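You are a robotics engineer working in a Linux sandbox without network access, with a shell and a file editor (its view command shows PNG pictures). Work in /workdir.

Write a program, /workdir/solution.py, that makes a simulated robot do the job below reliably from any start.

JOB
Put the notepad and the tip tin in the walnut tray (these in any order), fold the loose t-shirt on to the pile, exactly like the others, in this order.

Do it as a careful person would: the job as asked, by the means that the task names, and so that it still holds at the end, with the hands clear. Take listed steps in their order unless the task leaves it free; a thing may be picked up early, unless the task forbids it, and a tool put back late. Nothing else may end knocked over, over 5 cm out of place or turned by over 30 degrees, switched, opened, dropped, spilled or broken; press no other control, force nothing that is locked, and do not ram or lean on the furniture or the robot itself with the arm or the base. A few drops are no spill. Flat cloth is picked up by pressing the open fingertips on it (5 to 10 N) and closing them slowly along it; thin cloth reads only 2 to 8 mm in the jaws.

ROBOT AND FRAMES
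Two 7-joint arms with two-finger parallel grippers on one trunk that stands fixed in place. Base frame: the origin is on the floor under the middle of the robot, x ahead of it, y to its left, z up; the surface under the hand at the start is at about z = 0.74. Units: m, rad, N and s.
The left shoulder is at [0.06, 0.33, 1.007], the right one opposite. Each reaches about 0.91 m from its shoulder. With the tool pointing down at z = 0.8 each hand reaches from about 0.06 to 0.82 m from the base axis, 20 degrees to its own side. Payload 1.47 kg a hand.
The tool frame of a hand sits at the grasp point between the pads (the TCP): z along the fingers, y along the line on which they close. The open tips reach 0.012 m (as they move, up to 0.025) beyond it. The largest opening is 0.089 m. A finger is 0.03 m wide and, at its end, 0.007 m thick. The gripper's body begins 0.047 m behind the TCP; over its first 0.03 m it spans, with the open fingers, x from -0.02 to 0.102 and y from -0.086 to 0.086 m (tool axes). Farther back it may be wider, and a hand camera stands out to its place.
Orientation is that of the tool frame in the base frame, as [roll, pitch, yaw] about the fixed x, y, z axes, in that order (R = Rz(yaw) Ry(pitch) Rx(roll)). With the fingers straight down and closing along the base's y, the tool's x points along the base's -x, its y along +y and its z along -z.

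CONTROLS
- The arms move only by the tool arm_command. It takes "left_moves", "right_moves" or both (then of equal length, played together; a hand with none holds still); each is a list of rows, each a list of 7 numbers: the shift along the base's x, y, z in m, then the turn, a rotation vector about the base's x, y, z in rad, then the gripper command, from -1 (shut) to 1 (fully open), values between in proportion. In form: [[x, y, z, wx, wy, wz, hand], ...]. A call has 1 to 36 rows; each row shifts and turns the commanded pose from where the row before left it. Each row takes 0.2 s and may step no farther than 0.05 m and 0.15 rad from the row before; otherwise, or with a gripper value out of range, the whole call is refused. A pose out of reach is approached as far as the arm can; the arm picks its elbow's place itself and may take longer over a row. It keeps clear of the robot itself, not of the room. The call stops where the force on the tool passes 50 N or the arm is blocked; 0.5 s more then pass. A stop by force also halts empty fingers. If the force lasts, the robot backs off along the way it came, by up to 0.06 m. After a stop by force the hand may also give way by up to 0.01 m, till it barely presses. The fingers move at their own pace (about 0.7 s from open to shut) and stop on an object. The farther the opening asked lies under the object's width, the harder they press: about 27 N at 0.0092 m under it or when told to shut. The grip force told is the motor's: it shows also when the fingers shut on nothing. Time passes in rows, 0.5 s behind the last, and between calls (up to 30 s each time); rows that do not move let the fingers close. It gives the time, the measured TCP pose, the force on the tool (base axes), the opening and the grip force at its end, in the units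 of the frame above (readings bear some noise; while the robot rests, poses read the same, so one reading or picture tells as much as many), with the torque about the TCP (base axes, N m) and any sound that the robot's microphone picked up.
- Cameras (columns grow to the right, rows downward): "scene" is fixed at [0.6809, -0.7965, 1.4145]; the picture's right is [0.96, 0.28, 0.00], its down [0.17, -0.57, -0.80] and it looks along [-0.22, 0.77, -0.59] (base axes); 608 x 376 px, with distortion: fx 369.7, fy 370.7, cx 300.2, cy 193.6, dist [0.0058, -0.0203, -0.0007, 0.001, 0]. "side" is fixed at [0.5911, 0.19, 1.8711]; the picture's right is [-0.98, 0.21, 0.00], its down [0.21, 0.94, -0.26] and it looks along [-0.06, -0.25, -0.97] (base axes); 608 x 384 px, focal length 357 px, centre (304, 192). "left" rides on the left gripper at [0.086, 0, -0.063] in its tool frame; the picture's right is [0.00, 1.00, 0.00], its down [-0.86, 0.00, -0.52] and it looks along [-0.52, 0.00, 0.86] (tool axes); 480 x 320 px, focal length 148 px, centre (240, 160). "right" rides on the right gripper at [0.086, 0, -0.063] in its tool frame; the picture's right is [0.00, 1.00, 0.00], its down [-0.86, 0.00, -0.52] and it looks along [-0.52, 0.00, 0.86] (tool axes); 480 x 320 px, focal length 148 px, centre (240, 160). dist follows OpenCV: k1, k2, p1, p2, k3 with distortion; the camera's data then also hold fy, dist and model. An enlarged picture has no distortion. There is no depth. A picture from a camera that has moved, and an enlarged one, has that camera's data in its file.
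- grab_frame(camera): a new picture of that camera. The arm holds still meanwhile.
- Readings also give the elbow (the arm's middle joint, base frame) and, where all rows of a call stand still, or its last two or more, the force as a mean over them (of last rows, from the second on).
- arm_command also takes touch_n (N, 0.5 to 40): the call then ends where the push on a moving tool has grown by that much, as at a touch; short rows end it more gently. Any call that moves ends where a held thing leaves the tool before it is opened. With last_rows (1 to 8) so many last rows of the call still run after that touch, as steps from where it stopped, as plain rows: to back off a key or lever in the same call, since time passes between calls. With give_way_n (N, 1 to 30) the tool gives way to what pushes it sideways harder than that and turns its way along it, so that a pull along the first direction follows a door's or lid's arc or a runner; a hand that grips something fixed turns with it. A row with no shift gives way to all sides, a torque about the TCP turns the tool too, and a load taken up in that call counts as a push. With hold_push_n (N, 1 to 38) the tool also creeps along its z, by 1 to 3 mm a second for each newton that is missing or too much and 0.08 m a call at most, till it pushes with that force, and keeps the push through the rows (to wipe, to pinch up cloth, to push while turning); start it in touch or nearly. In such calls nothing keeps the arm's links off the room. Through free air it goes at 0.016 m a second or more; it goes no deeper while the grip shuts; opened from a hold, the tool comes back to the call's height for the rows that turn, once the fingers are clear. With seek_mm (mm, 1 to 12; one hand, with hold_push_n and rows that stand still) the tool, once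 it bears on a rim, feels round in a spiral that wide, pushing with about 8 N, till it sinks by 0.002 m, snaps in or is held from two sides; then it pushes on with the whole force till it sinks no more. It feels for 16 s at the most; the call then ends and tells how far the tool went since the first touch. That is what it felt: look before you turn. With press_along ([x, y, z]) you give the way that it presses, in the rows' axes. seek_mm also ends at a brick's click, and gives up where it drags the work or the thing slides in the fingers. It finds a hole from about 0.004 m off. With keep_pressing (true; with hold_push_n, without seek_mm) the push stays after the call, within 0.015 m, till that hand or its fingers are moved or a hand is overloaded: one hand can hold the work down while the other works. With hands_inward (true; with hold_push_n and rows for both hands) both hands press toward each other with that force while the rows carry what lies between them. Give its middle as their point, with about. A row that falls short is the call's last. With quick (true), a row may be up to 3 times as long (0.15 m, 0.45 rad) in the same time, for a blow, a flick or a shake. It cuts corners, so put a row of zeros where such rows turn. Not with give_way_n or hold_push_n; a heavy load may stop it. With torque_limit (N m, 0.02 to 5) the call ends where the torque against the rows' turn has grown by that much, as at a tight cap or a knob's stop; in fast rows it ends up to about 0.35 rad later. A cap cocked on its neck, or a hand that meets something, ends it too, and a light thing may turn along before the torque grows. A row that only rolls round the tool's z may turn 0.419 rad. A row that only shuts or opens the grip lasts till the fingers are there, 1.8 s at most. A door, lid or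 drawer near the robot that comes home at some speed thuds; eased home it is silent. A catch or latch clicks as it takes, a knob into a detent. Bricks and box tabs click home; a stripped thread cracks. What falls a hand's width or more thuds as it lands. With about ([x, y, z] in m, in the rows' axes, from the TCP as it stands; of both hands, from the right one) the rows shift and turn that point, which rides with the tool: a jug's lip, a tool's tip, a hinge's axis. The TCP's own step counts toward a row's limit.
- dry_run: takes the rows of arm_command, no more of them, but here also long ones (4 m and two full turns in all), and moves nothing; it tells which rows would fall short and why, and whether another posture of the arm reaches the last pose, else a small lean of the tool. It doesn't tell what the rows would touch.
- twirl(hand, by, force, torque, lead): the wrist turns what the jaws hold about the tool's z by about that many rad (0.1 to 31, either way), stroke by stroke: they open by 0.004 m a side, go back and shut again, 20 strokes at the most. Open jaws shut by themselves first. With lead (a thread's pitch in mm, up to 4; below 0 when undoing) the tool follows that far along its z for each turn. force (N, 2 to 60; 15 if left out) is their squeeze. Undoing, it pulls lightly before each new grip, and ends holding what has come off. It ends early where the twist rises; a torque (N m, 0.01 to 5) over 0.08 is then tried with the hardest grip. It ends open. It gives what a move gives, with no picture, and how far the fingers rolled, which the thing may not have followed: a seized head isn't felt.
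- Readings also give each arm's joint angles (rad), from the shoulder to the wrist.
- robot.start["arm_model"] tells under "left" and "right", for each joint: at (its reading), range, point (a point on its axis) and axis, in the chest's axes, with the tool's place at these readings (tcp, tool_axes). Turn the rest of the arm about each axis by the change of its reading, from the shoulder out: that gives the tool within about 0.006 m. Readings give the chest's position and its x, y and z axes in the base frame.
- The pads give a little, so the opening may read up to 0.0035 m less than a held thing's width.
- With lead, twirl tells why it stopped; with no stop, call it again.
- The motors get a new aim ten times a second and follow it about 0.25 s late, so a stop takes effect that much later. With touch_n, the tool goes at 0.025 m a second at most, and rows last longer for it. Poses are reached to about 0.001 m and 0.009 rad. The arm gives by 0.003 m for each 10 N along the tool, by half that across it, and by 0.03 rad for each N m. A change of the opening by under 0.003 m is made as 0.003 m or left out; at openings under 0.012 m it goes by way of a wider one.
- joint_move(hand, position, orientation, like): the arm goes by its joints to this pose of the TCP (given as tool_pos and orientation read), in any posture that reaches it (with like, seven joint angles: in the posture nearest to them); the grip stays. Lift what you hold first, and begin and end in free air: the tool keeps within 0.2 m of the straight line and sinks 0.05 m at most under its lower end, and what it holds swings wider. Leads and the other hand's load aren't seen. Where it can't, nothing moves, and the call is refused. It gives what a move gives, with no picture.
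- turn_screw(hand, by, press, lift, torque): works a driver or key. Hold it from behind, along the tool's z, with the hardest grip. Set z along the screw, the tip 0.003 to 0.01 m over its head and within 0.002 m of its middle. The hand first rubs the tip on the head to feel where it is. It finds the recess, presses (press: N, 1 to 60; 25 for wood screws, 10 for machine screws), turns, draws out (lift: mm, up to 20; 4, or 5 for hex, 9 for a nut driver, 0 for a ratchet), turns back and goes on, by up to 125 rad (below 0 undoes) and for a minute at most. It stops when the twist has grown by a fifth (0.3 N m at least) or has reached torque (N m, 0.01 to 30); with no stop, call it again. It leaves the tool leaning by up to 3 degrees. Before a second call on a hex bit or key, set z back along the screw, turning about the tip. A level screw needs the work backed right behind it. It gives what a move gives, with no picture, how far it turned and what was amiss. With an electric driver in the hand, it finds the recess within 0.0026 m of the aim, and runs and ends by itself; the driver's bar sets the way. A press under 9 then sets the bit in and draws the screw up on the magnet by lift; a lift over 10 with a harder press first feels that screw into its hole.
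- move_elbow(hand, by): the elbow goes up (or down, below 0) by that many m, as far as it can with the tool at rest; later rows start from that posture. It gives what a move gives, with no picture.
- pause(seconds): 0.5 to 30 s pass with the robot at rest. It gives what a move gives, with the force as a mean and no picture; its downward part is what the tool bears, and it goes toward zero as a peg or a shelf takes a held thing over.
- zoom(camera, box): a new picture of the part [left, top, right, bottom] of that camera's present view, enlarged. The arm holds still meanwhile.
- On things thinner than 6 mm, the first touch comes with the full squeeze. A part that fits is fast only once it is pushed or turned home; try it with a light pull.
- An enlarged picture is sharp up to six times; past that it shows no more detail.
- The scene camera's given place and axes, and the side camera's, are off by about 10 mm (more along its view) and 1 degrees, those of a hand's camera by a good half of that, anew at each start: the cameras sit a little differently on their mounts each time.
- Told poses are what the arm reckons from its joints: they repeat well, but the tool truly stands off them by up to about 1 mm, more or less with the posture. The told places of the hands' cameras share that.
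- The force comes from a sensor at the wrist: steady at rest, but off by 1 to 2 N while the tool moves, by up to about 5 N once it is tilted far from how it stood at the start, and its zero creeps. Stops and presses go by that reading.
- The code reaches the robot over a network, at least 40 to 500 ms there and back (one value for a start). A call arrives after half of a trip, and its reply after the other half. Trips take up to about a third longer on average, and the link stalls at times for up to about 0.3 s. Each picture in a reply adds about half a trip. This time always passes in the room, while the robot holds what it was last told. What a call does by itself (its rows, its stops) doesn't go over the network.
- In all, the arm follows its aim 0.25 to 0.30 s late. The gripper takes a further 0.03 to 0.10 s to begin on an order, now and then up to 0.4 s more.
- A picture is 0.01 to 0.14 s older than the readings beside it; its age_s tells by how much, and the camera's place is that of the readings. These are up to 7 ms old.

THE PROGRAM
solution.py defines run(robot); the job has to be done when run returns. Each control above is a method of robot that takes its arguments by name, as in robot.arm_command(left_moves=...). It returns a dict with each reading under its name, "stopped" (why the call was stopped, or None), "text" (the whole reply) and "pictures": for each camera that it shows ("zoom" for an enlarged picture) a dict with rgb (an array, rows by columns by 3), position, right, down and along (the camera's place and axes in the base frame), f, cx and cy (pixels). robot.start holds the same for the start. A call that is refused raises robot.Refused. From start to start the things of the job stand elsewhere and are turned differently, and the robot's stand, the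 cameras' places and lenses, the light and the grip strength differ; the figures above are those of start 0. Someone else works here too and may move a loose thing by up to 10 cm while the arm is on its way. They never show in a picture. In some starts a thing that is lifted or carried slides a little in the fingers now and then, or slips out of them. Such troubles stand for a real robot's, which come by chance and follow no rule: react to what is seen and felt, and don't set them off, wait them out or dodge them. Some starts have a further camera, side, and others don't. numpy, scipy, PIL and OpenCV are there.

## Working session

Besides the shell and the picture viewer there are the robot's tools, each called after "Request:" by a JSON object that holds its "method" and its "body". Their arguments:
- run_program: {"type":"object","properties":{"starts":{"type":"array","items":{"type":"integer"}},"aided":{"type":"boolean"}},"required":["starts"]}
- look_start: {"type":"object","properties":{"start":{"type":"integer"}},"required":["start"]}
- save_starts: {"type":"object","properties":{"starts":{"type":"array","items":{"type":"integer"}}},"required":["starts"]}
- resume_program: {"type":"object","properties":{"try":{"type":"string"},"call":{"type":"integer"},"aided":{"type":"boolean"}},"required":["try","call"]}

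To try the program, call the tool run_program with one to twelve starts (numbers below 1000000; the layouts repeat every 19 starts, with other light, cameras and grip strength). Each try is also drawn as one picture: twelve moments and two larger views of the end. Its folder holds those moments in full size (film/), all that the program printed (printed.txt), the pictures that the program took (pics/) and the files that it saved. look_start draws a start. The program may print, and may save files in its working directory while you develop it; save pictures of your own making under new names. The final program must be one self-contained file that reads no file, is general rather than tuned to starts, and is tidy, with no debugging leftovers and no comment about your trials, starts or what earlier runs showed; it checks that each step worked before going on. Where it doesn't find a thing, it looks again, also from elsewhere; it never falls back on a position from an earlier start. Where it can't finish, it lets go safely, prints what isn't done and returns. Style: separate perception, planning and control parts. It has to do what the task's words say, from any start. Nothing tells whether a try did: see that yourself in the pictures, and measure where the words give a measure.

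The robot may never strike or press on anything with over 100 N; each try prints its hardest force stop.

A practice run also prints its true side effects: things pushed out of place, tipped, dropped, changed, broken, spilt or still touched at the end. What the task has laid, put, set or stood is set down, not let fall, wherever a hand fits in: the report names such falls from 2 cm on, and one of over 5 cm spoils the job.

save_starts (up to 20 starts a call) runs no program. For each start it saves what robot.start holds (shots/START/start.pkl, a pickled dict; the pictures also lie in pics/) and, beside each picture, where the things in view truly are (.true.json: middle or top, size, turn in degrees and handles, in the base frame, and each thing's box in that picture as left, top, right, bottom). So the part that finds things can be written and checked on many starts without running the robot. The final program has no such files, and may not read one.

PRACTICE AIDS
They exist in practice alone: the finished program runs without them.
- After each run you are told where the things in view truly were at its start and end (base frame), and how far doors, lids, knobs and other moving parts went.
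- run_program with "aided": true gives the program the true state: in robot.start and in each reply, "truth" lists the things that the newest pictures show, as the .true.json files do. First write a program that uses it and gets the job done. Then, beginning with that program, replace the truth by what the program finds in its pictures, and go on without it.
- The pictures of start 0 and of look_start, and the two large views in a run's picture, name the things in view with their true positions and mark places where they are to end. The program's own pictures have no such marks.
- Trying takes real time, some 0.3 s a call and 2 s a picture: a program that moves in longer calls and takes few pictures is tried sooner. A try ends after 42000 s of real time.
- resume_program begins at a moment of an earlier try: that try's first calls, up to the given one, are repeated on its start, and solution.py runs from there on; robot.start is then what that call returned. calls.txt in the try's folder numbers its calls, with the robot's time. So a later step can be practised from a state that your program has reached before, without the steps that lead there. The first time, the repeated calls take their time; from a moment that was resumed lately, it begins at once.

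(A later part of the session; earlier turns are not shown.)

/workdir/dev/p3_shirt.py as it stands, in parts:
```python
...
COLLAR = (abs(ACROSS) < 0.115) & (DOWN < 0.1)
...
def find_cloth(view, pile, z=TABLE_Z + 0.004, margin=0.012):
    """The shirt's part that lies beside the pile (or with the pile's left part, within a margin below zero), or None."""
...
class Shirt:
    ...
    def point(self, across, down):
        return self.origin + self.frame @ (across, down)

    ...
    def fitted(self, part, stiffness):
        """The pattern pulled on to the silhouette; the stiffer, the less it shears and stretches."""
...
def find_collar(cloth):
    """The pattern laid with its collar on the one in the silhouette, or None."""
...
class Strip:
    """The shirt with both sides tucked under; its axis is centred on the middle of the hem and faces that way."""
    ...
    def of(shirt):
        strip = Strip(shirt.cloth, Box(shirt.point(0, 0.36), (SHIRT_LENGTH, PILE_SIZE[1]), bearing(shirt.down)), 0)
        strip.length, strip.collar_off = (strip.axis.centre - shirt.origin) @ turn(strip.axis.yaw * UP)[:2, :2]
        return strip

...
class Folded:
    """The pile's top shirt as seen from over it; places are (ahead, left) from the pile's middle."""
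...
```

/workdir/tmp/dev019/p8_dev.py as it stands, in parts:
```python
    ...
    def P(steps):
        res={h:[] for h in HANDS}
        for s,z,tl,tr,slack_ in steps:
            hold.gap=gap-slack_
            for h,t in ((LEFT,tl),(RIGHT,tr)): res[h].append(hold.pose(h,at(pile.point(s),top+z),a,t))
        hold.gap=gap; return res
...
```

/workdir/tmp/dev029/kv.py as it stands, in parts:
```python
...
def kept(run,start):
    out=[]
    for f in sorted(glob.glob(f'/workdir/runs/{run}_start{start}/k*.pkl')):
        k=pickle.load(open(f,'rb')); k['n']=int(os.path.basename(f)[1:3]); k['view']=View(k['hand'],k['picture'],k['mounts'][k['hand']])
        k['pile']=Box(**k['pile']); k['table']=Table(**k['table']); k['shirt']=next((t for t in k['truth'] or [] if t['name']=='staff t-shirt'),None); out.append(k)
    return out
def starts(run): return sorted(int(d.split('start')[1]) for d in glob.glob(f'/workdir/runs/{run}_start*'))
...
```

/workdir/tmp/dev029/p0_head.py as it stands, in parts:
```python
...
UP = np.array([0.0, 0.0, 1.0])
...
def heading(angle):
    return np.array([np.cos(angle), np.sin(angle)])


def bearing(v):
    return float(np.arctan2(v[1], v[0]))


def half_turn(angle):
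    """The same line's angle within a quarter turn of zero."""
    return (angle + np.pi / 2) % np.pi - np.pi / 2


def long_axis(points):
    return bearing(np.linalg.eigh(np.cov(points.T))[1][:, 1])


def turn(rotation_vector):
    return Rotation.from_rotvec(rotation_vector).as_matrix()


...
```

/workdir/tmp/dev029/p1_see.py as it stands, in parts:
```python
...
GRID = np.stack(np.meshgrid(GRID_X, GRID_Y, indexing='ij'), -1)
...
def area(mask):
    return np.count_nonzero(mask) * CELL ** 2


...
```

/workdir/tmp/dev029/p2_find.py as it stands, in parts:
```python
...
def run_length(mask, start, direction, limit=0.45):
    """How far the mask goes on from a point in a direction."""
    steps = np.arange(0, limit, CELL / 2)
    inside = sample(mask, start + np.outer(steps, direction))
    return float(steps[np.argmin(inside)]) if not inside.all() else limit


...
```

View /workdir/tmp/a.png

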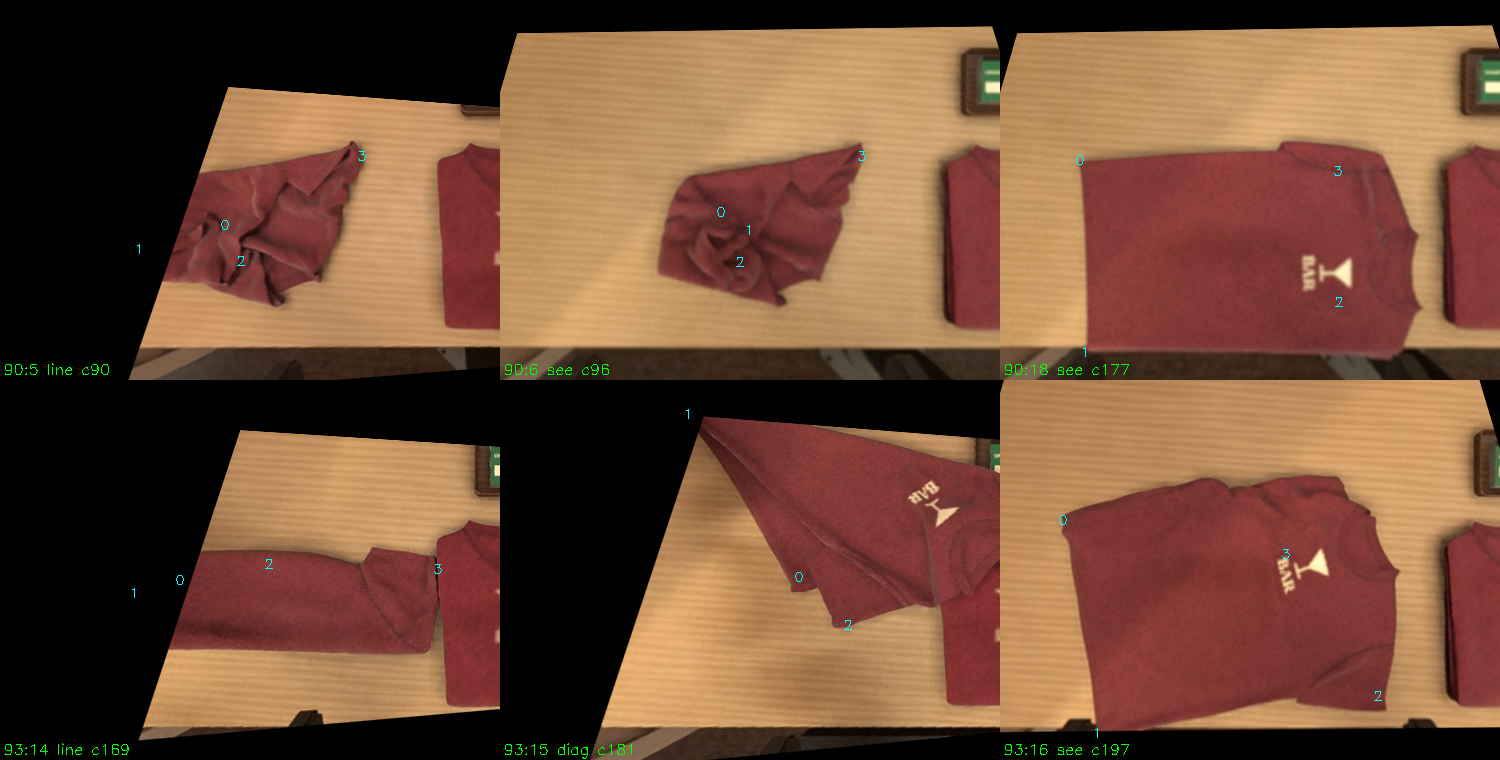

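```bash
cd /workdir; grep -h "TOP" runs/029_start90/log.txt | cut -c1-200; grep -h "TOP" runs/029_start{76,93}/log.txt | cut -c1-200|head -4; grep "^8[3-9] " runs/029_start90/log.txt | cut -c1-250; cat > tmp/q.py <<'E'
exec(open('/workdir/dev/kv.py').read().split("if __name__")[0])
def trace(*a): pass
R=[]
for run in sys.argv[1:]:
  for s in starts(run):
    last=None
    for k in kept(run,s):
        if k['tag']=='see':
            c=find_cloth(k['view'],k['pile'],margin=0.005); sh=c and find_collar(c)
            if sh and area(c.mask)<0.21: last=(sh,Strip.of(sh))
        if k['tag']=='after' and last:
            sh,st=last; P=k['pile']; f=Folded(k['view'],P,0.795); c=sh.cloth
            col=sh.fitted(COLLAR,1.0)
            a=half_turn(bearing(col.across)-st.axis.yaw-np.pi/2)
            xs=np.linspace(-0.08,0.08,9); h=np.polyfit(xs,[run_length(c.mask,st.axis.point(-0.1,x),heading(st.axis.yaw)) for x in xs],1)[0]
            lg=half_turn(long_axis(GRID[c.logo])-st.axis.yaw)
            t=k['shirt']; L=lambda q:(np.array(q)[...,:2]-P.centre)@turn(P.yaw*UP)[:2,:2]
            r=[a,-h,lg,st.collar_off,f.turned,L(t['neck'])[1],f.logo[1]]; R.append(r); print(run,s,k['n'],np.round(r,3))
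print(np.round(np.corrcoef(np.array(R).T),2)); print(np.mean(R,0).round(3))
E
python3 tmp/q.py 029
```

```text
    TOP 3 call 85 [[0.035, -0.116, -0.436], [0.006, -0.02, 0.002], [-0.05, -0.044, -0.507], [0.043, -0.135, -0.744]]
    TOP 4 call 87 [[0.041, -0.075, -0.447], [0.006, -0.02, 0.003], [-0.038, 0.003, -0.512], [0.084, -0.005, -0.758]]
    TOP 7 call 105 [[-0.042, 0.034, -0.523], [0.012, 0.087, -0.752], [-0.027, -0.064, -0.675], [0.015, -0.004, -0.005]]
    TOP 8 call 107 [[-0.044, 0.01, -0.526], [0.009, 0.046, -0.758], [-0.032, -0.096, -0.673], [0.015, -0.004, -0.005]]
    TOP 10 call 123 [[-0.017, -0.084, -0.448], [0.004, -0.025, 0.007], [0.073, 0.029, -0.556], [0.059, 0.072, -0.783]]
    TOP 11 call 125 [[-0.0, -0.115, -0.44], [0.004, -0.025, 0.007], [0.052, 0.008, -0.558], [0.031, 0.032, -0.789]]
    TOP 14 call 142 [[-0.053, -0.023, -0.451], [0.005, -0.025, 0.006], [0.02, 0.035, -0.559], [-0.059, 0.034, -0.784]]
    TOP 15 call 144 [[-0.026, -0.07, -0.451], [0.005, -0.026, 0.006], [0.036, -0.017, -0.562], [-0.02, -0.037, -0.789]]
    TOP 3 call 85 [[-0.018, -0.07, -0.441], [0.009, -0.021, 0.002], [0.006, 0.039, -0.518], [-0.013, 0.09, -0.753]]
    TOP 4 call 87 [[-0.03, -0.056, -0.441], [0.009, -0.021, 0.002], [0.01, -0.008, -0.517], [0.002, 0.012, -0.759]]
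    TOP 3 call 99 [[-0.037, -0.108, -0.438], [0.007, -0.03, 0.001], [-0.076, -0.023, -0.513], [0.04, -0.075, -0.76]]
    TOP 4 call 101 [[-0.016, -0.062, -0.448], [0.006, -0.031, 0.002], [-0.062, -0.006, -0.514], [0.058, -0.002, -0.762]]
83 [506s t=129.6]  | [0.505, 0.712, 0.781] w0.0037 f[0.3, -0.3, 0.1] j[-0.6, 0.6, -0.2, 1.7, 0.1, 0.8, 0.3] | [0.48, -0.36, 1.15] w0.0888 f[0.0, -0.1, -0.2] j[0.4, -0.3, -0.4, 1.8, -0.1, 1.5, 0.0]
84 [675s t=134.3]  | [0.476, 0.11, 1.57] w0.0037 f[0.7, -0.5, -0.8] j[0.2, -0.2, 0.2, 1.0, 0.1, 1.1, -1.1] | [0.48, -0.36, 1.15] w0.0888 f[0.0, -0.2, 0.0] j[0.4, -0.3, -0.4, 1.8, -0.1, 1.5, 0.0]
86 [741s t=136.9]  | [0.476, 0.11, 1.57] w0.0037 f[1.2, -0.4, -0.8] j[0.2, -0.2, 0.2, 1.0, 0.1, 1.1, -1.1] | [0.48, -0.36, 1.15] w0.0888 f[0.0, -0.3, 0.0] j[0.4, -0.3, -0.4, 1.8, -0.1, 1.5, 0.0]
88 [926s t=142.2]  | [0.477, 0.769, 1.131] w0.0033 f[0.2, -0.3, -0.5] j[-0.5, 0.5, -0.5, 1.0, 0.2, 1.6, -2.5] | [0.48, -0.36, 1.15] w0.0888 f[-0.2, -0.1, 0.0] j[0.4, -0.3, -0.4, 1.8, -0.1, 1.5, 0.0]
89 [984s t=143.9]  | [0.477, 0.769, 1.131] w0.0033 f[-0.1, 0.0, -0.3] j[-0.5, 0.5, -0.5, 1.0, 0.3, 1.6, -2.5] | [0.447, 0.132, 1.11] w0.0888 f[-0.2, -0.4, 1.1] j[0.8, 0.2, 0.2, 1.4, -0.2, 1.2, 1.0]
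029 76 11 [-0.142 -0.002 -0.051 -0.006 -0.048  0.002  0.001]
029 77 15 [-0.071 -0.014 -0.017 -0.003 -0.007 -0.01  -0.009]
029 78 11 [-0.07  -0.037  0.015 -0.006 -0.028 -0.011 -0.006]
029 78 25 [-0.063 -0.078  0.001 -0.013 -0.046 -0.026 -0.017]
029 79 11 [-0.068 -0.057 -0.006 -0.003 -0.056 -0.013 -0.003]
029 81 11 [-0.06  -0.059 -0.012 -0.006 -0.088 -0.019 -0.006]
029 83 20 [-0.085 -0.059 -0.011 -0.005 -0.021 -0.018 -0.012]
029 84 15 [-0.06   0.008  0.011 -0.002 -0.02  -0.017 -0.011]
029 86 20 [-0.084 -0.033  0.005 -0.    -0.059 -0.014 -0.002]
029 89 11 [-0.072 -0.015 -0.01  -0.007  0.065  0.003 -0.006]
029 92 11 [-0.057 -0.035 -0.03  -0.001 -0.043  0.004  0.002]
[[ 1.   -0.35  0.62  0.05  0.04 -0.37 -0.38]
 [-0.35  1.   -0.22  0.45  0.44  0.57  0.32]
 [ 0.62 -0.22  1.   -0.08  0.08 -0.63 -0.55]
 [ 0.05  0.45 -0.08  1.   -0.11  0.35  0.56]
 [ 0.04  0.44  0.08 -0.11  1.    0.41 -0.18]
 [-0.37  0.57 -0.63  0.35  0.41  1.    0.77]
 [-0.38  0.32 -0.55  0.56 -0.18  0.77  1.  ]]
[-0.076 -0.035 -0.01  -0.005 -0.032 -0.011 -0.006]
```

View /workdir/runs/029_start90/film.png

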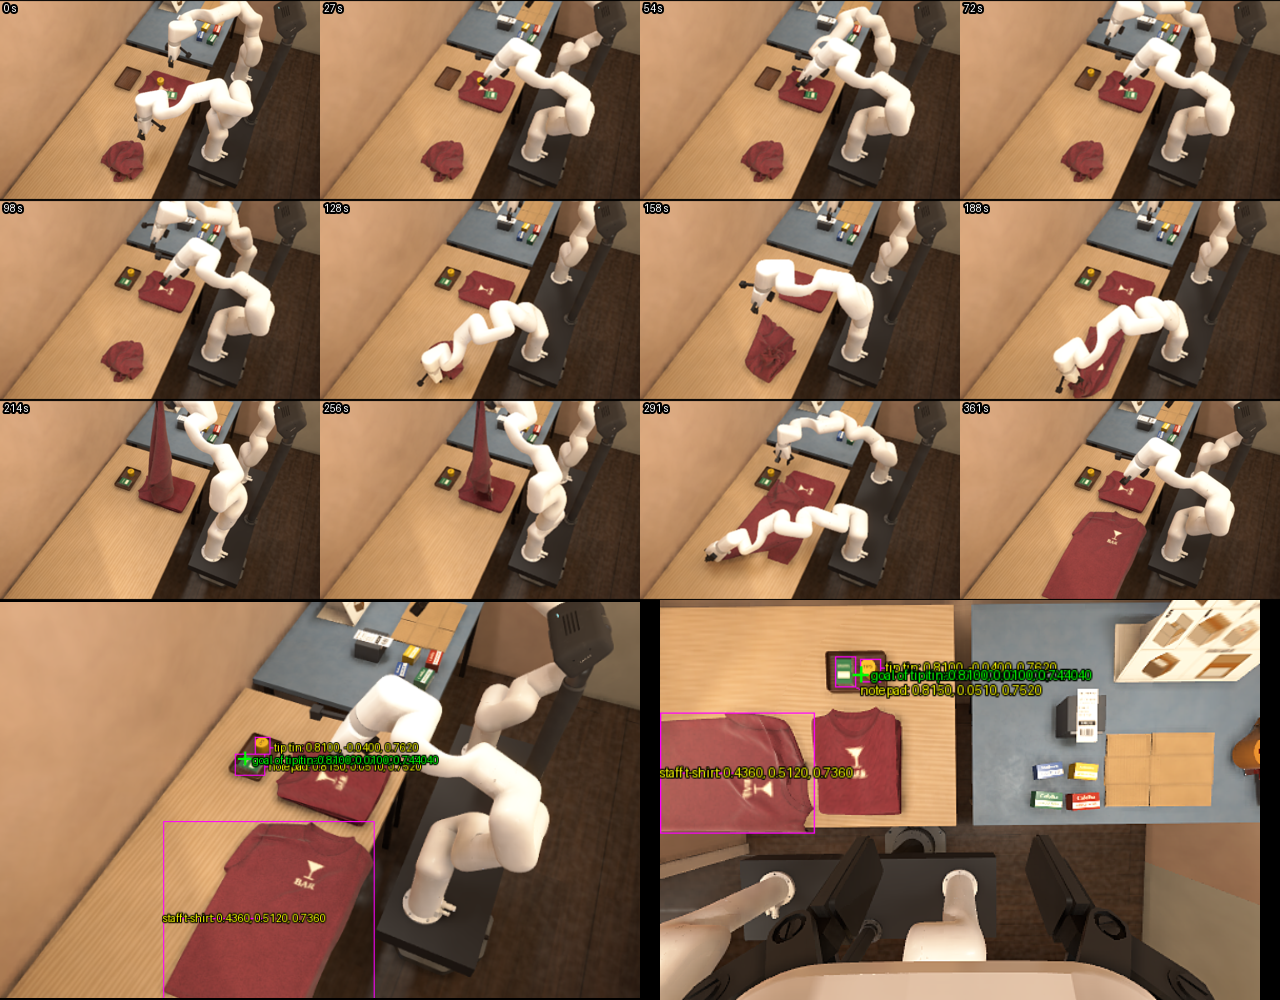

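```bash
cd /workdir; ls; wc -l dev/*; cat dev/build.sh; cat dev/p0_head.py dev/p1_see.py
```

```text
__pycache__
dev
pics
runs
shots
solution.py
start0
tmp
     5 dev/build.sh
    17 dev/e1.py
    47 dev/e10.py
    21 dev/e11.py
    30 dev/e2.py
    45 dev/e3.py
    39 dev/e4.py
    23 dev/e5.py
    20 dev/e6.py
    24 dev/e7.py
    16 dev/e8.py
    32 dev/e9.py
     8 dev/ed.py
    31 dev/kv.py
     4 dev/lg.sh
   199 dev/lib0.py
     2 dev/mk.sh
   132 dev/p0_head.py
   131 dev/p1_see.py
   110 dev/p2_find.py
   259 dev/p3_shirt.py
   245 dev/p4_plan.py
   206 dev/p5_ctl.py
   185 dev/p6_job.py
   343 dev/p7_fold.py
    68 dev/p8_dev.py
    42 dev/util.py
  2284 total
#!/bin/bash
cd /workdir/dev
if [ "$1" = final ]; then cat p[0-7]_*.py | grep -v '# DEV$' > ../solution.py
else cat p[0-8]_*.py "$@" > ../solution.py; fi
python3 -m py_compile ../solution.py; wc -l ../solution.py
"""Put the notepad and the tip tin in the tray, then fold the t-shirt on to the pile.

The shirt is hung from a hem corner, spread along its diagonal, laid flat and
face up, its two sides are tucked under, and the strip is picked up across its
middle and laid on the pile.  Every stage is checked by camera or by the
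fingers' opening; a stage that went wrong sends the shirt back to be spread anew.
"""
import re
from contextlib import suppress
from dataclasses import dataclass

import cv2
import numpy as np
from scipy import ndimage, optimize
from scipy.spatial import cKDTree
from scipy.spatial.transform import Rotation

# ----------------------------------------------------------------------------
# The robot and the things of the job (m, rad, N)
# ----------------------------------------------------------------------------

LEFT, RIGHT = HANDS = ('left', 'right')
SHOULDER = {LEFT: np.array([0.06, 0.33, 1.007]), RIGHT: np.array([0.06, -0.33, 1.007])}
OTHER = {LEFT: RIGHT, RIGHT: LEFT}
WRIST_CLEARANCE = 0.22  # from the other arm's foot
ARM_SPAN, WRIST_LENGTH, WRIST_OFFSET = 0.649, 0.247, 0.076
FULL_OPENING = 0.089
TABLE_Z = 0.74
UP = np.array([0.0, 0.0, 1.0])

TRAY_SIZE, TRAY_HEIGHT, TRAY_FLOOR = (0.13, 0.2), 0.022, 0.004
PILE_SIZE = (0.372, 0.286)


@dataclass(frozen=True)
class Item:
    name: str
    length: float
    width: float
    height: float
    place: float  # where it goes in the tray, along the tray's length


TIN = Item('tip tin', 0.05, 0.05, 0.036, -0.05)
NOTEPAD = Item('notepad', 0.09, 0.055, 0.016, 0.04)
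ITEMS = (TIN, NOTEPAD)

# Half the outline of the open shirt as (across, down), from between the collar's peaks.
HALF_PATTERN = np.array([(0, 0.022), (0.04, 0.017), (0.065, 0.008), (0.078, 0), (0.092, 0.016),
                         (0.209, 0.061), (0.366, 0.17), (0.295, 0.285), (0.25, 0.275),
                         (0.25, 0.68), (0, 0.68)])
SHIRT_HALF_WIDTH, SHIRT_LENGTH = HALF_PATTERN[-2]
LOGO_TOP, LOGO_DOWN, LOGO_AREA = 0.143, 0.188, 0.0034
DIAGONAL_ANGLE = 0.86  # between the shirt's length and the line from a sleeve to the other side's hem corner
NEAR, FAR = 1, -1  # the sides of a shirt that lies with its hem to the left
SHOULDER_HOLD = 0.19  # from the shirt's middle
STRIP_WIDTH = 0.25  # with the sides tucked under; its ends widen to the pile's width as they hang


class Mishap(Exception):
    """A step did not work out."""


# ----------------------------------------------------------------------------
# Geometry
# ----------------------------------------------------------------------------

def norm(v):
    return float(np.linalg.norm(v))


def unit(v):
    return np.asarray(v, float) / max(norm(v), 1e-9)


def heading(angle):
    return np.array([np.cos(angle), np.sin(angle)])


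def bearing(v):
    return float(np.arctan2(v[1], v[0]))


def half_turn(angle):
    """The same line's angle within a quarter turn of zero."""
    return (angle + np.pi / 2) % np.pi - np.pi / 2


def long_axis(points):
    return bearing(np.linalg.eigh(np.cov(points.T))[1][:, 1])


def turn(rotation_vector):
    return Rotation.from_rotvec(rotation_vector).as_matrix()


def at(xy, z):
    return np.array([xy[0], xy[1], z], float)


@dataclass
class Box:
    """A rectangle on the table; yaw is the direction of its first size."""
    centre: np.ndarray
    size: tuple
    yaw: float

    def point(self, ahead, left=0.0):
        return self.centre + ahead * heading(self.yaw) + left * heading(self.yaw + np.pi / 2)

    def corners(self):
        return [self.point(a * self.size[0] / 2, b * self.size[1] / 2) for a in (-1, 1) for b in (-1, 1)]

    def measures(self, size, tolerance):
        return bool(np.all(abs(np.sort(self.size) - np.sort(size)) < tolerance))

    def beyond(self, points):
        """How far points lie outside the rectangle (below zero inside)."""
        d = np.asarray(points) - self.centre
        return np.maximum(abs(d @ heading(self.yaw)) - self.size[0] / 2,
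                          abs(d @ heading(self.yaw + np.pi / 2)) - self.size[1] / 2)

    @staticmethod
    def around(points):
        """The smallest rectangle round the points, with its first size nearest to x."""
        centre, size, degrees = cv2.minAreaRect(np.asarray(points, np.float32) * 1000)
        yaw, size = half_turn(np.radians(degrees)), np.array(size) / 1000
        if abs(yaw) > np.pi / 4:
            yaw, size = half_turn(yaw + np.pi / 2), size[::-1]
        return Box(np.array(centre) / 1000, tuple(size), yaw)


# ----------------------------------------------------------------------------
# Perception: pictures, top views and colours
# ----------------------------------------------------------------------------

CELL = 0.002
GRID_X, GRID_Y = np.arange(1.2, 0.05, -CELL), np.arange(1.3, -0.7, -CELL)
GRID = np.stack(np.meshgrid(GRID_X, GRID_Y, indexing='ij'), -1)


def cell_of(xy):
    xy = np.asarray(xy)
    return (GRID_X[0] - xy[..., 0]) / CELL, (GRID_Y[0] - xy[..., 1]) / CELL


def sample(grid, xy):
    """Values of a top view at places on the table."""
    rows, cols = cell_of(np.atleast_2d(xy))
    return grid[np.clip(np.rint(rows).astype(int), 0, grid.shape[0] - 1),
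                np.clip(np.rint(cols).astype(int), 0, grid.shape[1] - 1)]


def disc(radius):
    cells = 2 * int(round(radius / CELL)) + 1
    return cv2.getStructuringElement(cv2.MORPH_ELLIPSE, (cells, cells))


def opened(mask, radius):
    return cv2.morphologyEx(mask.astype(np.uint8), cv2.MORPH_OPEN, disc(radius)) > 0


def closed(mask, radius):
    return cv2.morphologyEx(mask.astype(np.uint8), cv2.MORPH_CLOSE, disc(radius)) > 0


def filled(mask):
    outlines, _ = cv2.findContours(mask.astype(np.uint8), cv2.RETR_EXTERNAL, cv2.CHAIN_APPROX_SIMPLE)
    return cv2.drawContours(np.zeros(mask.shape, np.uint8), outlines, -1, 1, cv2.FILLED) > 0


def hull(mask):
    corners = cv2.convexHull(cv2.findNonZero(mask.astype(np.uint8)))
    return cv2.fillConvexPoly(np.zeros(mask.shape, np.uint8), corners, 1) > 0


def depth_in(mask):
    return cv2.distanceTransform(mask.astype(np.uint8), cv2.DIST_L2, 5) * CELL


def area(mask):
    return np.count_nonzero(mask) * CELL ** 2


def blobs(mask, least):
    """The connected parts of a top view's mask of at least that area, largest first."""
    _, labels, stats, _ = cv2.connectedComponentsWithStats(mask.astype(np.uint8))
    sizes = stats[1:, cv2.CC_STAT_AREA] * CELL ** 2
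    return [labels == k + 1 for k in np.argsort(-sizes)[:8] if sizes[k] >= least]


class View:
    """A hand camera's picture; mount corrects the camera's told place and axes."""

    def __init__(self, hand, picture, mount):
        self.hand, self.picture = hand, picture
        self.position, self.matrix = self.camera(mount)
        self.rgb = cv2.GaussianBlur(np.asarray(picture['rgb'], np.float32), (0, 0), 0.7)
        r, g, b = np.moveaxis(self.rgb + 6, -1, 0)
        self.light = g
        self.warmth, self.yellow = (r - g) / (r + g), (g - b) / (g + b)
        self.redness, self.blue = self.warmth - self.yellow, b / r

    def camera(self, mount):
        p = self.picture
        axes = np.array([p['right'], p['down'], p['along']], float).T
        lens = np.array([[p['f'], 0, p['cx'] - 0.5], [0, p['f'], p['cy'] - 0.5], [0, 0, 1]])
        turned = axes @ Rotation.from_rotvec(mount[3:]).as_matrix()
        return np.asarray(p['position']) + axes @ mount[:3], lens @ turned.T

    def pixel(self, point, mount=None):
        position, matrix = (self.position, self.matrix) if mount is None else self.camera(mount)
        q = matrix @ (point - position)
        return q[:2] / q[2]

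    def top(self, layer, z):
        """A layer of the picture as seen from above, for what lies at height z."""
        corner = np.array([GRID_X[0], GRID_Y[0], z]) - self.position
        warp = self.matrix @ np.column_stack([(0, -CELL, 0), (-CELL, 0, 0), corner])
        top = cv2.warpPerspective(np.asarray(layer, np.float32), warp, (len(GRID_Y), len(GRID_X)),
                                  flags=cv2.INTER_LINEAR | cv2.WARP_INVERSE_MAP)
        depth = np.add.outer(warp[2, 1] * np.arange(len(GRID_X)), warp[2, 0] * np.arange(len(GRID_Y)))
        top[depth + warp[2, 2] < 0.01] = 0
        return top

    def covers(self, box, z):
        """Whether the picture shows all of a rectangle at height z."""
        rows, cols = self.light.shape
        pixels = np.array([self.pixel(at(corner, z)) for corner in box.corners()])
        return bool(np.all(pixels > 2) and np.all(pixels < (cols - 3, rows - 3)))

    def footprint(self, mask, low, high):
        """The ground plan of an upright thing between two heights, from its silhouette."""
        return (self.top(mask, low) > 0.5) & (self.top(mask, high) > 0.5)

    def cloth(self):
        """Where the picture shows shirt cloth, as a share from 0 to 1."""
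        return np.clip((self.redness - 0.13) / 0.1 + 0.5, 0, 1)


def calibrate(sightings, guesses):
    """Fit both cameras' mounts to (view, landmark, pixel) sightings of fixed landmarks.

    Returns the mounts, the landmarks' places and each sighting's miss in pixels.
    """
    names = list(guesses)
    spread = np.tile([0.006] * 3 + [0.01] * 3, 2)

    def unpack(values):
        return dict(zip(HANDS, values[:12].reshape(2, 6))), dict(zip(names, values[12:].reshape(-1, 3)))

    def misses(values):
        mounts, marks = unpack(values)
        return np.array([view.pixel(marks[name], mounts[view.hand]) - pixel for view, name, pixel in sightings])

    def residuals(values):
        return np.r_[misses(values).ravel() / 0.4, values[:12] / spread]

    start = np.r_[np.zeros(12), np.ravel([guesses[name] for name in names])]
    values = optimize.least_squares(residuals, start, loss='soft_l1', f_scale=2, x_scale=0.01).x
    return (*unpack(values), np.linalg.norm(misses(values), axis=1))
```

```bash
cd /workdir; cat dev/p2_find.py
```

```text
# ----------------------------------------------------------------------------
# Perception: the table, the pile, the tray and the small things
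# ----------------------------------------------------------------------------

@dataclass
class Table:
    """The two edges that bound the work: the near one (x) and the left one (y)."""
    near: float
    left: float


def run_length(mask, start, direction, limit=0.45):
    """How far the mask goes on from a point in a direction."""
    steps = np.arange(0, limit, CELL / 2)
    inside = sample(mask, start + np.outer(steps, direction))
    return float(steps[np.argmin(inside)]) if not inside.all() else limit


def edges_of(mask, box, stations):
    """How far the mask reaches to the left and to the right of a rectangle's axis, at stations along it."""
    side = heading(box.yaw + np.pi / 2)
    return np.array([[run_length(mask, box.point(s), way) for s in stations] for way in (side, -side)])


def centred(mask, box, stations):
    """The rectangle shifted sideways and turned on to the mask's middle line."""
    left, right = edges_of(mask, box, stations)
    slope, offset = np.polyfit(stations, (left - right) / 2, 1)
    return Box(box.point(0, offset), box.size, box.yaw + slope)


def find_pile(view, top):
    """The rectangle of the folded shirts, from their fold to their collar's peaks, or None."""
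    for part in blobs(opened(view.top(view.cloth(), top - 0.006) > 0.5, 0.006), 0.06):
        box, solid = Box.around(GRID[part]), hull(part)
        if box.measures(PILE_SIZE, 0.05) and area(filled(part)) > 0.78 * np.prod(box.size):
            box = centred(solid, box, np.linspace(-0.13, 0.1, 12))
            to_fold = run_length(solid, box.centre, -heading(box.yaw))
            return Box(box.point(PILE_SIZE[0] / 2 - to_fold), PILE_SIZE, box.yaw)
    return None


def find_table(view, pile):
    """The table's edges, each as the sharpest fall in brightness away from the pile."""
    light = np.log(view.top(view.light, TABLE_Z) + 1)

    def edge(profile, places, low, high):
        rise = np.gradient(ndimage.gaussian_filter1d(profile, 1.5))
        return float(places[np.argmax(np.where((places > low) & (places < high), rise, -np.inf))])

    x, y = pile.centre
    near = edge(-np.median(light[:, (GRID_Y > y + 0.2) & (GRID_Y < y + 0.9)], axis=1), GRID_X, x - 0.4, x - 0.18)
    left = edge(np.median(light[(GRID_X > near + 0.03) & (GRID_X < near + 0.6)], axis=0), GRID_Y, y + 0.9, y + 1.3)
    return Table(near, left)


def find_tray(view, pile):
    """The tray's outer rectangle, or None."""
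    rim = TABLE_Z + TRAY_HEIGHT
    around = abs(pile.beyond(GRID) - 0.05) < 0.04
    wood = np.percentile(view.top(view.light, rim)[around], 75)
    dark = (view.light < 0.55 * wood) & (view.redness < 0.2) & (view.warmth > 0.05)
    for part in blobs(opened(view.footprint(dark, TABLE_Z, rim) & (pile.beyond(GRID) > 0.005), 0.002), 0.004):
        box = Box.around(GRID[part])
        if box.measures(TRAY_SIZE, 0.02):
            return box
    return None


def tin_shapes(view):
    """Silhouettes of the picture's yellow things, made whole where glare cuts into them."""
    yellow = (view.yellow > 0.27) & (view.redness < 0.0) & (view.warmth < 0.27) & (view.light > 30)
    _, labels, stats, _ = cv2.connectedComponentsWithStats(yellow.astype(np.uint8))
    sizes = stats[1:, cv2.CC_STAT_AREA]
    return [hull(labels == k + 1) for k in np.argsort(-sizes)[:6] if sizes[k] > 20]


def find_item(view, item, region, floor):
    """The rectangle of the tin or the notepad, standing at height floor in the region, or None."""
    if item is TIN:
        parts = [view.footprint(shape, floor, floor + item.height) & region for shape in tin_shapes(view)]
    else:
        cover = view.top((view.warmth < 0.06) & (view.blue > 0.72) & (view.light > 30), floor + item.height) > 0.5
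        parts = blobs(opened(filled(closed(cover & region, 0.002)), 0.008), 0.0)
    for part in parts:
        if area(part) > 0.45 * item.length * item.width:
            box = Box.around(GRID[part])
            if box.measures((item.length, item.width), 0.02):
                return box if box.size[0] > box.size[1] else Box(box.centre, box.size[::-1], box.yaw + np.pi / 2)
    return None


def sight_tin(view, near):
    """The middle of the tin's silhouette, in pixels, or None."""
    if view.covers(Box(near[:2], (0.09, 0.09), 0), near[2]):
        for shape in tin_shapes(view):
            middle = np.argwhere(shape).mean(0)[::-1]
            if norm(middle - view.pixel(near)) < 0.04 * view.picture['f'] / norm(near - view.position):
                return middle
    return None


def sight_tray(view, pile):
    """The middle of the tray, in pixels, or None."""
    tray = find_tray(view, pile)
    if tray is None or not view.covers(tray, TABLE_Z):
        return None
    return view.pixel(at(tray.centre, TABLE_Z + TRAY_HEIGHT / 2))
```

```bash
cd /workdir; cat dev/p3_shirt.py
```

```text
# ----------------------------------------------------------------------------
# Perception: the loose shirt
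# ----------------------------------------------------------------------------

def pattern_points():
    """Evenly spaced points of the open shirt's outline, and their outward normals."""
    points, normals = [], []
    for a, b in zip(HALF_PATTERN[:-1], HALF_PATTERN[1:]):
        count = max(1, round(norm(b - a) / 0.006))
        points += [a + (b - a) * (k + 0.5) / count for k in range(count)]
        normals += [unit(b - a)[::-1] * (1, -1)] * count
    return np.vstack([points, np.multiply(points, (-1, 1))]), np.vstack([normals, np.multiply(normals, (-1, 1))])


PATTERN, PATTERN_NORMALS = pattern_points()
ACROSS, DOWN = PATTERN.T
COLLAR = (abs(ACROSS) < 0.115) & (DOWN < 0.1)
HEM = DOWN > SHIRT_LENGTH - 0.001


def shoulder_part(side, out_to):
    return (side * ACROSS > 0.115) & (side * ACROSS < out_to) & (DOWN < 0.17)


def side_part(side):
    return (side * ACROSS > SHIRT_HALF_WIDTH - 0.001) & (DOWN > 0.32)


def shoulder_down(across):
    return float(np.interp(abs(across), HALF_PATTERN[:7, 0], HALF_PATTERN[:7, 1]))


class Cloth:
    """The loose shirt's silhouette and print as they lie on the table."""

    def __init__(self, mask, pale):
        self.mask = filled(mask)
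        self.logo = pale & ~mask & (depth_in(self.mask) > 0.01)
        self.centre = GRID[self.mask].mean(0)
        rim = max(cv2.findContours(self.mask.astype(np.uint8), cv2.RETR_EXTERNAL, cv2.CHAIN_APPROX_NONE)[0], key=len)
        self.outline = ndimage.gaussian_filter1d(GRID[rim[:, 0, 1], rim[:, 0, 0]], 1.0, axis=0, mode='wrap')
        tangents = np.roll(self.outline, -3, axis=0) - np.roll(self.outline, 3, axis=0)
        self.normals = tangents[:, ::-1] * (1, -1) / (np.linalg.norm(tangents, axis=1, keepdims=True) + 1e-9)
        if sample(self.mask, self.outline + 0.006 * self.normals).mean() > 0.5:
            self.normals *= -1
        self.outline += self.normals * CELL / 2
        self.edges = cKDTree(np.hstack([self.outline, 0.015 * self.normals]))

    def right_end(self):
        return self.outline[np.argmin(self.outline[:, 1])]

    def logo_place(self):
        """The middle of what shows of the print, or None."""
        return GRID[self.logo].mean(0) if area(self.logo) > 0.15 * LOGO_AREA else None

    def farthest_from(self, origin, usable):
        """The place that lies farthest from a point among the usable ones well inside the cloth, or None."""
        inner = GRID[(depth_in(self.mask) > 0.016) & usable]
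        return inner[np.argmax(np.linalg.norm(inner - origin, axis=1))] if len(inner) else None

    def nearest_edge(self, points, normals):
        """Distances to, and numbers of, the nearest outline points that face the same way."""
        return self.edges.query(np.concatenate([points, 0.015 * normals], -1))

    def tips(self, radius=0.035):
        """For each outline point: the share of cloth round it, and the way into the cloth."""
        kernel = disc(radius).astype(np.float32)
        share = cv2.filter2D(self.mask.astype(np.float32), -1, kernel / kernel.sum())
        rows, cols = np.gradient(cv2.GaussianBlur(share, (0, 0), 2))
        inward = -np.stack([sample(rows, self.outline), sample(cols, self.outline)], -1)
        return sample(share, self.outline), inward / (np.linalg.norm(inward, axis=1, keepdims=True) + 1e-9)


def pale_part(view, z):
    """Where the top view is much lighter than the cloth."""
    return view.top(view.light > 1.6 * np.median(view.light[view.cloth() > 0.99]), z) > 0.5


def find_cloth(view, pile, z=TABLE_Z + 0.004, margin=0.012):
    """The shirt's part that lies beside the pile (or with the pile's left part, within a margin below zero), or None."""
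    beside = (pile.beyond(GRID) > margin) & (GRID[..., 1] > pile.centre[1] - 0.4)
    cloth = view.cloth()
    parts = blobs(opened(view.footprint(cloth, z, z + 0.03) & beside, 0.008), 0.003)
    if not parts:
        return None
    near = depth_in(~parts[0]) < 0.04
    mask = blobs((view.top(cloth, z) > 0.5) & beside & near, 0.0)[0]
    return Cloth(mask, pale_part(view, z) & (pile.beyond(GRID) > -0.05))


class Shirt:
    """The pattern laid over the cloth; across is positive on the near side of a shirt with its hem to the left."""

    def __init__(self, cloth, origin, frame):
        self.cloth, self.origin, self.frame = cloth, origin, frame
        self.across, self.down = unit(frame[:, 0]), unit(frame[:, 1])

    def point(self, across, down):
        return self.origin + self.frame @ (across, down)

    def locate(self, points):
        return (points - self.origin) @ np.linalg.inv(self.frame).T

    def placed(self, part):
        return self.origin + PATTERN[part] @ self.frame.T, PATTERN_NORMALS[part] @ self.frame.T

    def shows(self, part, within=0.012):
        """The share of a part of the pattern that the silhouette follows."""
        return float(np.mean(self.cloth.nearest_edge(*self.placed(part))[0] < within))

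    def logo_share(self):
        """How much of the print on the chest shows."""
        across, down = self.locate(GRID[self.cloth.logo]).T
        return np.count_nonzero((abs(across) < 0.06) & (abs(down - LOGO_DOWN) < 0.08)) * CELL ** 2 / LOGO_AREA

    def face_up(self):
        return self.logo_share() > 0.1

    def lies_flat(self, collar_share=0.5):
        """Whether it lies along the table with the print, the collar, the far side and the hem where they belong."""
        return (self.logo_share() > 0.7 and abs(self.down[0] + 0.03) < 0.11 and abs(norm(self.frame[:, 1]) - 1) < 0.03
                and self.shows(COLLAR) > collar_share and self.shows(side_part(FAR)) > 0.7
                and self.shows(HEM & (ACROSS > -0.2) & (ACROSS < 0.08), 0.018) > 0.8)

    def shoulder(self, across, inset):
        """A place just inside the shoulder's edge."""
        inside = self.point(across, shoulder_down(across) + 0.04)
        return inside - (np.clip(run_length(self.cloth.mask, inside, -self.down), 0.025, 0.05) - inset) * self.down

    def hem(self, across, inset):
        """A place just inside the hem."""
        inside = self.point(across, SHIRT_LENGTH - 0.08)
        return inside + (run_length(self.cloth.mask, inside, self.down) - inset) * self.down

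    def fitted(self, part, stiffness):
        """The pattern pulled on to the silhouette; the stiffer, the less it shears and stretches."""
        shirt = self
        for grasp in (0.04, 0.025, 0.015, 0.01, 0.008, 0.008):
            distance, index = self.cloth.nearest_edge(*shirt.placed(part))
            weight = 1 / (1 + (distance / grasp) ** 2)
            edge, normal = self.cloth.outline[index], self.cloth.normals[index]
            design = np.hstack([normal, normal * PATTERN[part, :1], normal * PATTERN[part, 1:]]) * weight[:, None]
            turn, _, back = np.linalg.svd(shirt.frame)
            a, d = (turn @ back).T
            zero = np.zeros(2)
            strain = stiffness * np.array([np.r_[zero, a, zero], np.r_[zero, zero, d], 0.3 * np.r_[zero, d, a]])
            values = np.linalg.lstsq(np.vstack([design, strain]),
                                     np.r_[np.sum(edge * normal, 1) * weight, stiffness, stiffness, 0], rcond=None)[0]
            shirt = Shirt(self.cloth, values[:2], values[2:].reshape(2, 2).T)
        return shirt


def find_collar(cloth):
    """The pattern laid with its collar on the one in the silhouette, or None."""
    outline, span = cloth.outline, 2 * HALF_PATTERN[3, 0]
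    yoke = COLLAR | shoulder_part(1, 0.2) | shoulder_part(-1, 0.2)
    candidates = []
    for k in range(0, len(outline), 2):
        ahead = outline[(k + np.arange(50, 110)) % len(outline)]
        other = ahead[np.argmin(abs(np.linalg.norm(ahead - outline[k], axis=1) - span))]
        origin, across = (outline[k] + other) / 2, unit(other - outline[k])
        down = np.array([across[1], -across[0]])
        if sample(cloth.mask, origin)[0]:
            continue
        for sign in (1, -1):
            shirt = Shirt(cloth, origin, sign * np.column_stack([across, down]))
            if sample(cloth.mask, shirt.point(0, 0.05))[0]:
                misses = np.minimum(cloth.nearest_edge(*shirt.placed(yoke))[0], 0.015)
                candidates.append((np.average(misses, weights=1 + 2 * COLLAR[yoke]), k, shirt))
    if not candidates:
        return None
    shirt = min(candidates, key=lambda candidate: candidate[0])[2].fitted(yoke, 1.0)
    logo = cloth.logo_place()
    agrees = logo is None or norm(shirt.locate(logo) - (0, LOGO_DOWN)) < 0.07
    return shirt if agrees and shirt.shows(COLLAR, 0.008) > 0.75 and area(cloth.mask) > 0.1 else None


def find_on_diagonal(cloth, sleeve, corner):
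    """The pattern laid by the near shoulder, if the chest lies face up between the far sleeve and the near hem corner; or None.

    The hem's half may lie folded over the chest and hide all but the top of the print.
    """
    if cloth.logo_place() is None:
        return None
    frame = turn((bearing(corner - sleeve) - DIAGONAL_ANGLE) * UP)[:2, 1::-1]
    across, down = (GRID[cloth.logo] @ frame).T
    shoulder = shoulder_part(NEAR, 0.22)
    shirt = Shirt(cloth, frame @ (across.mean(), np.percentile(down, 2) - LOGO_TOP), frame)
    shirt = shirt.fitted(shoulder | (COLLAR & (NEAR * ACROSS > 0)), 3.0)
    to_corner = norm(corner - shirt.point(SHIRT_HALF_WIDTH, SHIRT_LENGTH))
    trace('on diagonal', shirt.shows(shoulder), to_corner, shirt.logo_share(), bearing(shirt.down) - bearing(frame[:, 1]), *shirt.locate(cloth.logo_place()))  # DEV
    return shirt if shirt.shows(shoulder) > 0.7 and shirt.face_up() and to_corner < 0.25 else None


def find_body(cloth):
    """The pattern fitted to the collar, the far side and the hem, or None."""
    shirt = find_collar(cloth)
    return shirt and shirt.fitted(COLLAR | shoulder_part(FAR, 0.2) | side_part(FAR) | HEM, 1.0)


class Strip:
    """The shirt with both sides tucked under; its axis is centred on the middle of the hem and faces that way."""

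    def __init__(self, cloth, rough, length):
        self.mask, self.length = cloth.mask, length
        box = centred(self.mask, rough, np.linspace(-0.2, 0.24, 12))
        self.axis = Box(box.point(run_length(self.mask, box.centre, heading(box.yaw))), box.size, box.yaw)

    @staticmethod
    def of(shirt):
        strip = Strip(shirt.cloth, Box(shirt.point(0, 0.36), (SHIRT_LENGTH, PILE_SIZE[1]), bearing(shirt.down)), 0)
        strip.length, strip.collar_off = (strip.axis.centre - shirt.origin) @ turn(strip.axis.yaw * UP)[:2, :2]
        return strip

    def sides(self, from_hem):
        """How far the near and the far side lie from the axis, at these distances from the hem."""
        return edges_of(self.mask, self.axis, -np.asarray(from_hem))

    def is_even(self):
        sides = self.sides(np.arange(0.04, 0.62, 0.02))
        return (abs(self.length - SHIRT_LENGTH) < 0.025 and abs(self.collar_off) < 0.022
                and np.all(abs(sides - STRIP_WIDTH / 2) < 0.022))


class Folded:
    """The pile's top shirt as seen from over it; places are (ahead, left) from the pile's middle."""

    def __init__(self, view, pile, z):
        mask = blobs((view.top(view.cloth(), z) > 0.5) & (pile.beyond(GRID) < 0.1), 0.0)[0]
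        cloth = Cloth(mask, pale_part(view, z))
        axes = turn(pile.yaw * UP)[:2, :2]
        outline, logo = (cloth.outline - pile.centre) @ axes, (GRID[cloth.logo] - pile.centre) @ axes
        self.low, self.high = outline.min(0), outline.max(0)
        self.peaks = np.array([max(outline[side * outline[:, 1] > 0], key=lambda point: point[0]) for side in (1, -1)])
        self.logo_share = area(cloth.logo) / LOGO_AREA
        self.logo, self.turned = (logo.mean(0), half_turn(long_axis(logo))) if len(logo) > 9 else (np.ones(2), 1.0)
        chest = (Box(pile.point(-0.025), (0.25, 0.2), pile.yaw).beyond(GRID) < 0) & (depth_in(mask) > 0.006)
        self.pleat = pleat_shade(view.top(np.log(view.rgb.sum(-1) + 18), z), chest)

    def faults(self):
        """What keeps it from being neat."""
        out = np.maximum(-self.low, self.high) - np.divide(PILE_SIZE, 2)
        (left_x, left_y), (right_x, right_y) = self.peaks
        checks = {'sticks out': out.max() < 0.017,
                  'is too wide': self.high[1] - self.low[1] < PILE_SIZE[1] + 0.027,
                  'hides its print': self.logo_share > 0.7,
                  'is off the middle': abs(self.logo[0] + 0.012) < 0.018 and abs(self.logo[1]) < 0.014,
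                  'is askew': abs(self.turned) < 0.075 and abs(left_x - right_x) < 0.015,
                  'has its collar out of shape': left_y - right_y > 0.125 and abs(left_y + right_y) < 0.035,
                  'is pleated': self.pleat < 0.017}
        return [fault for fault, passed in checks.items() if not passed]


def pleat_shade(light, region):
    """The steepest change of the light's logarithm across x, per millimetre, that keeps on along x."""
    slope = np.gradient(cv2.GaussianBlur(light, (0, 0), 0.8), axis=1) * region / (1000 * CELL)
    return float(abs(ndimage.gaussian_filter1d(slope, 0.009 / CELL, axis=0)).max())
```

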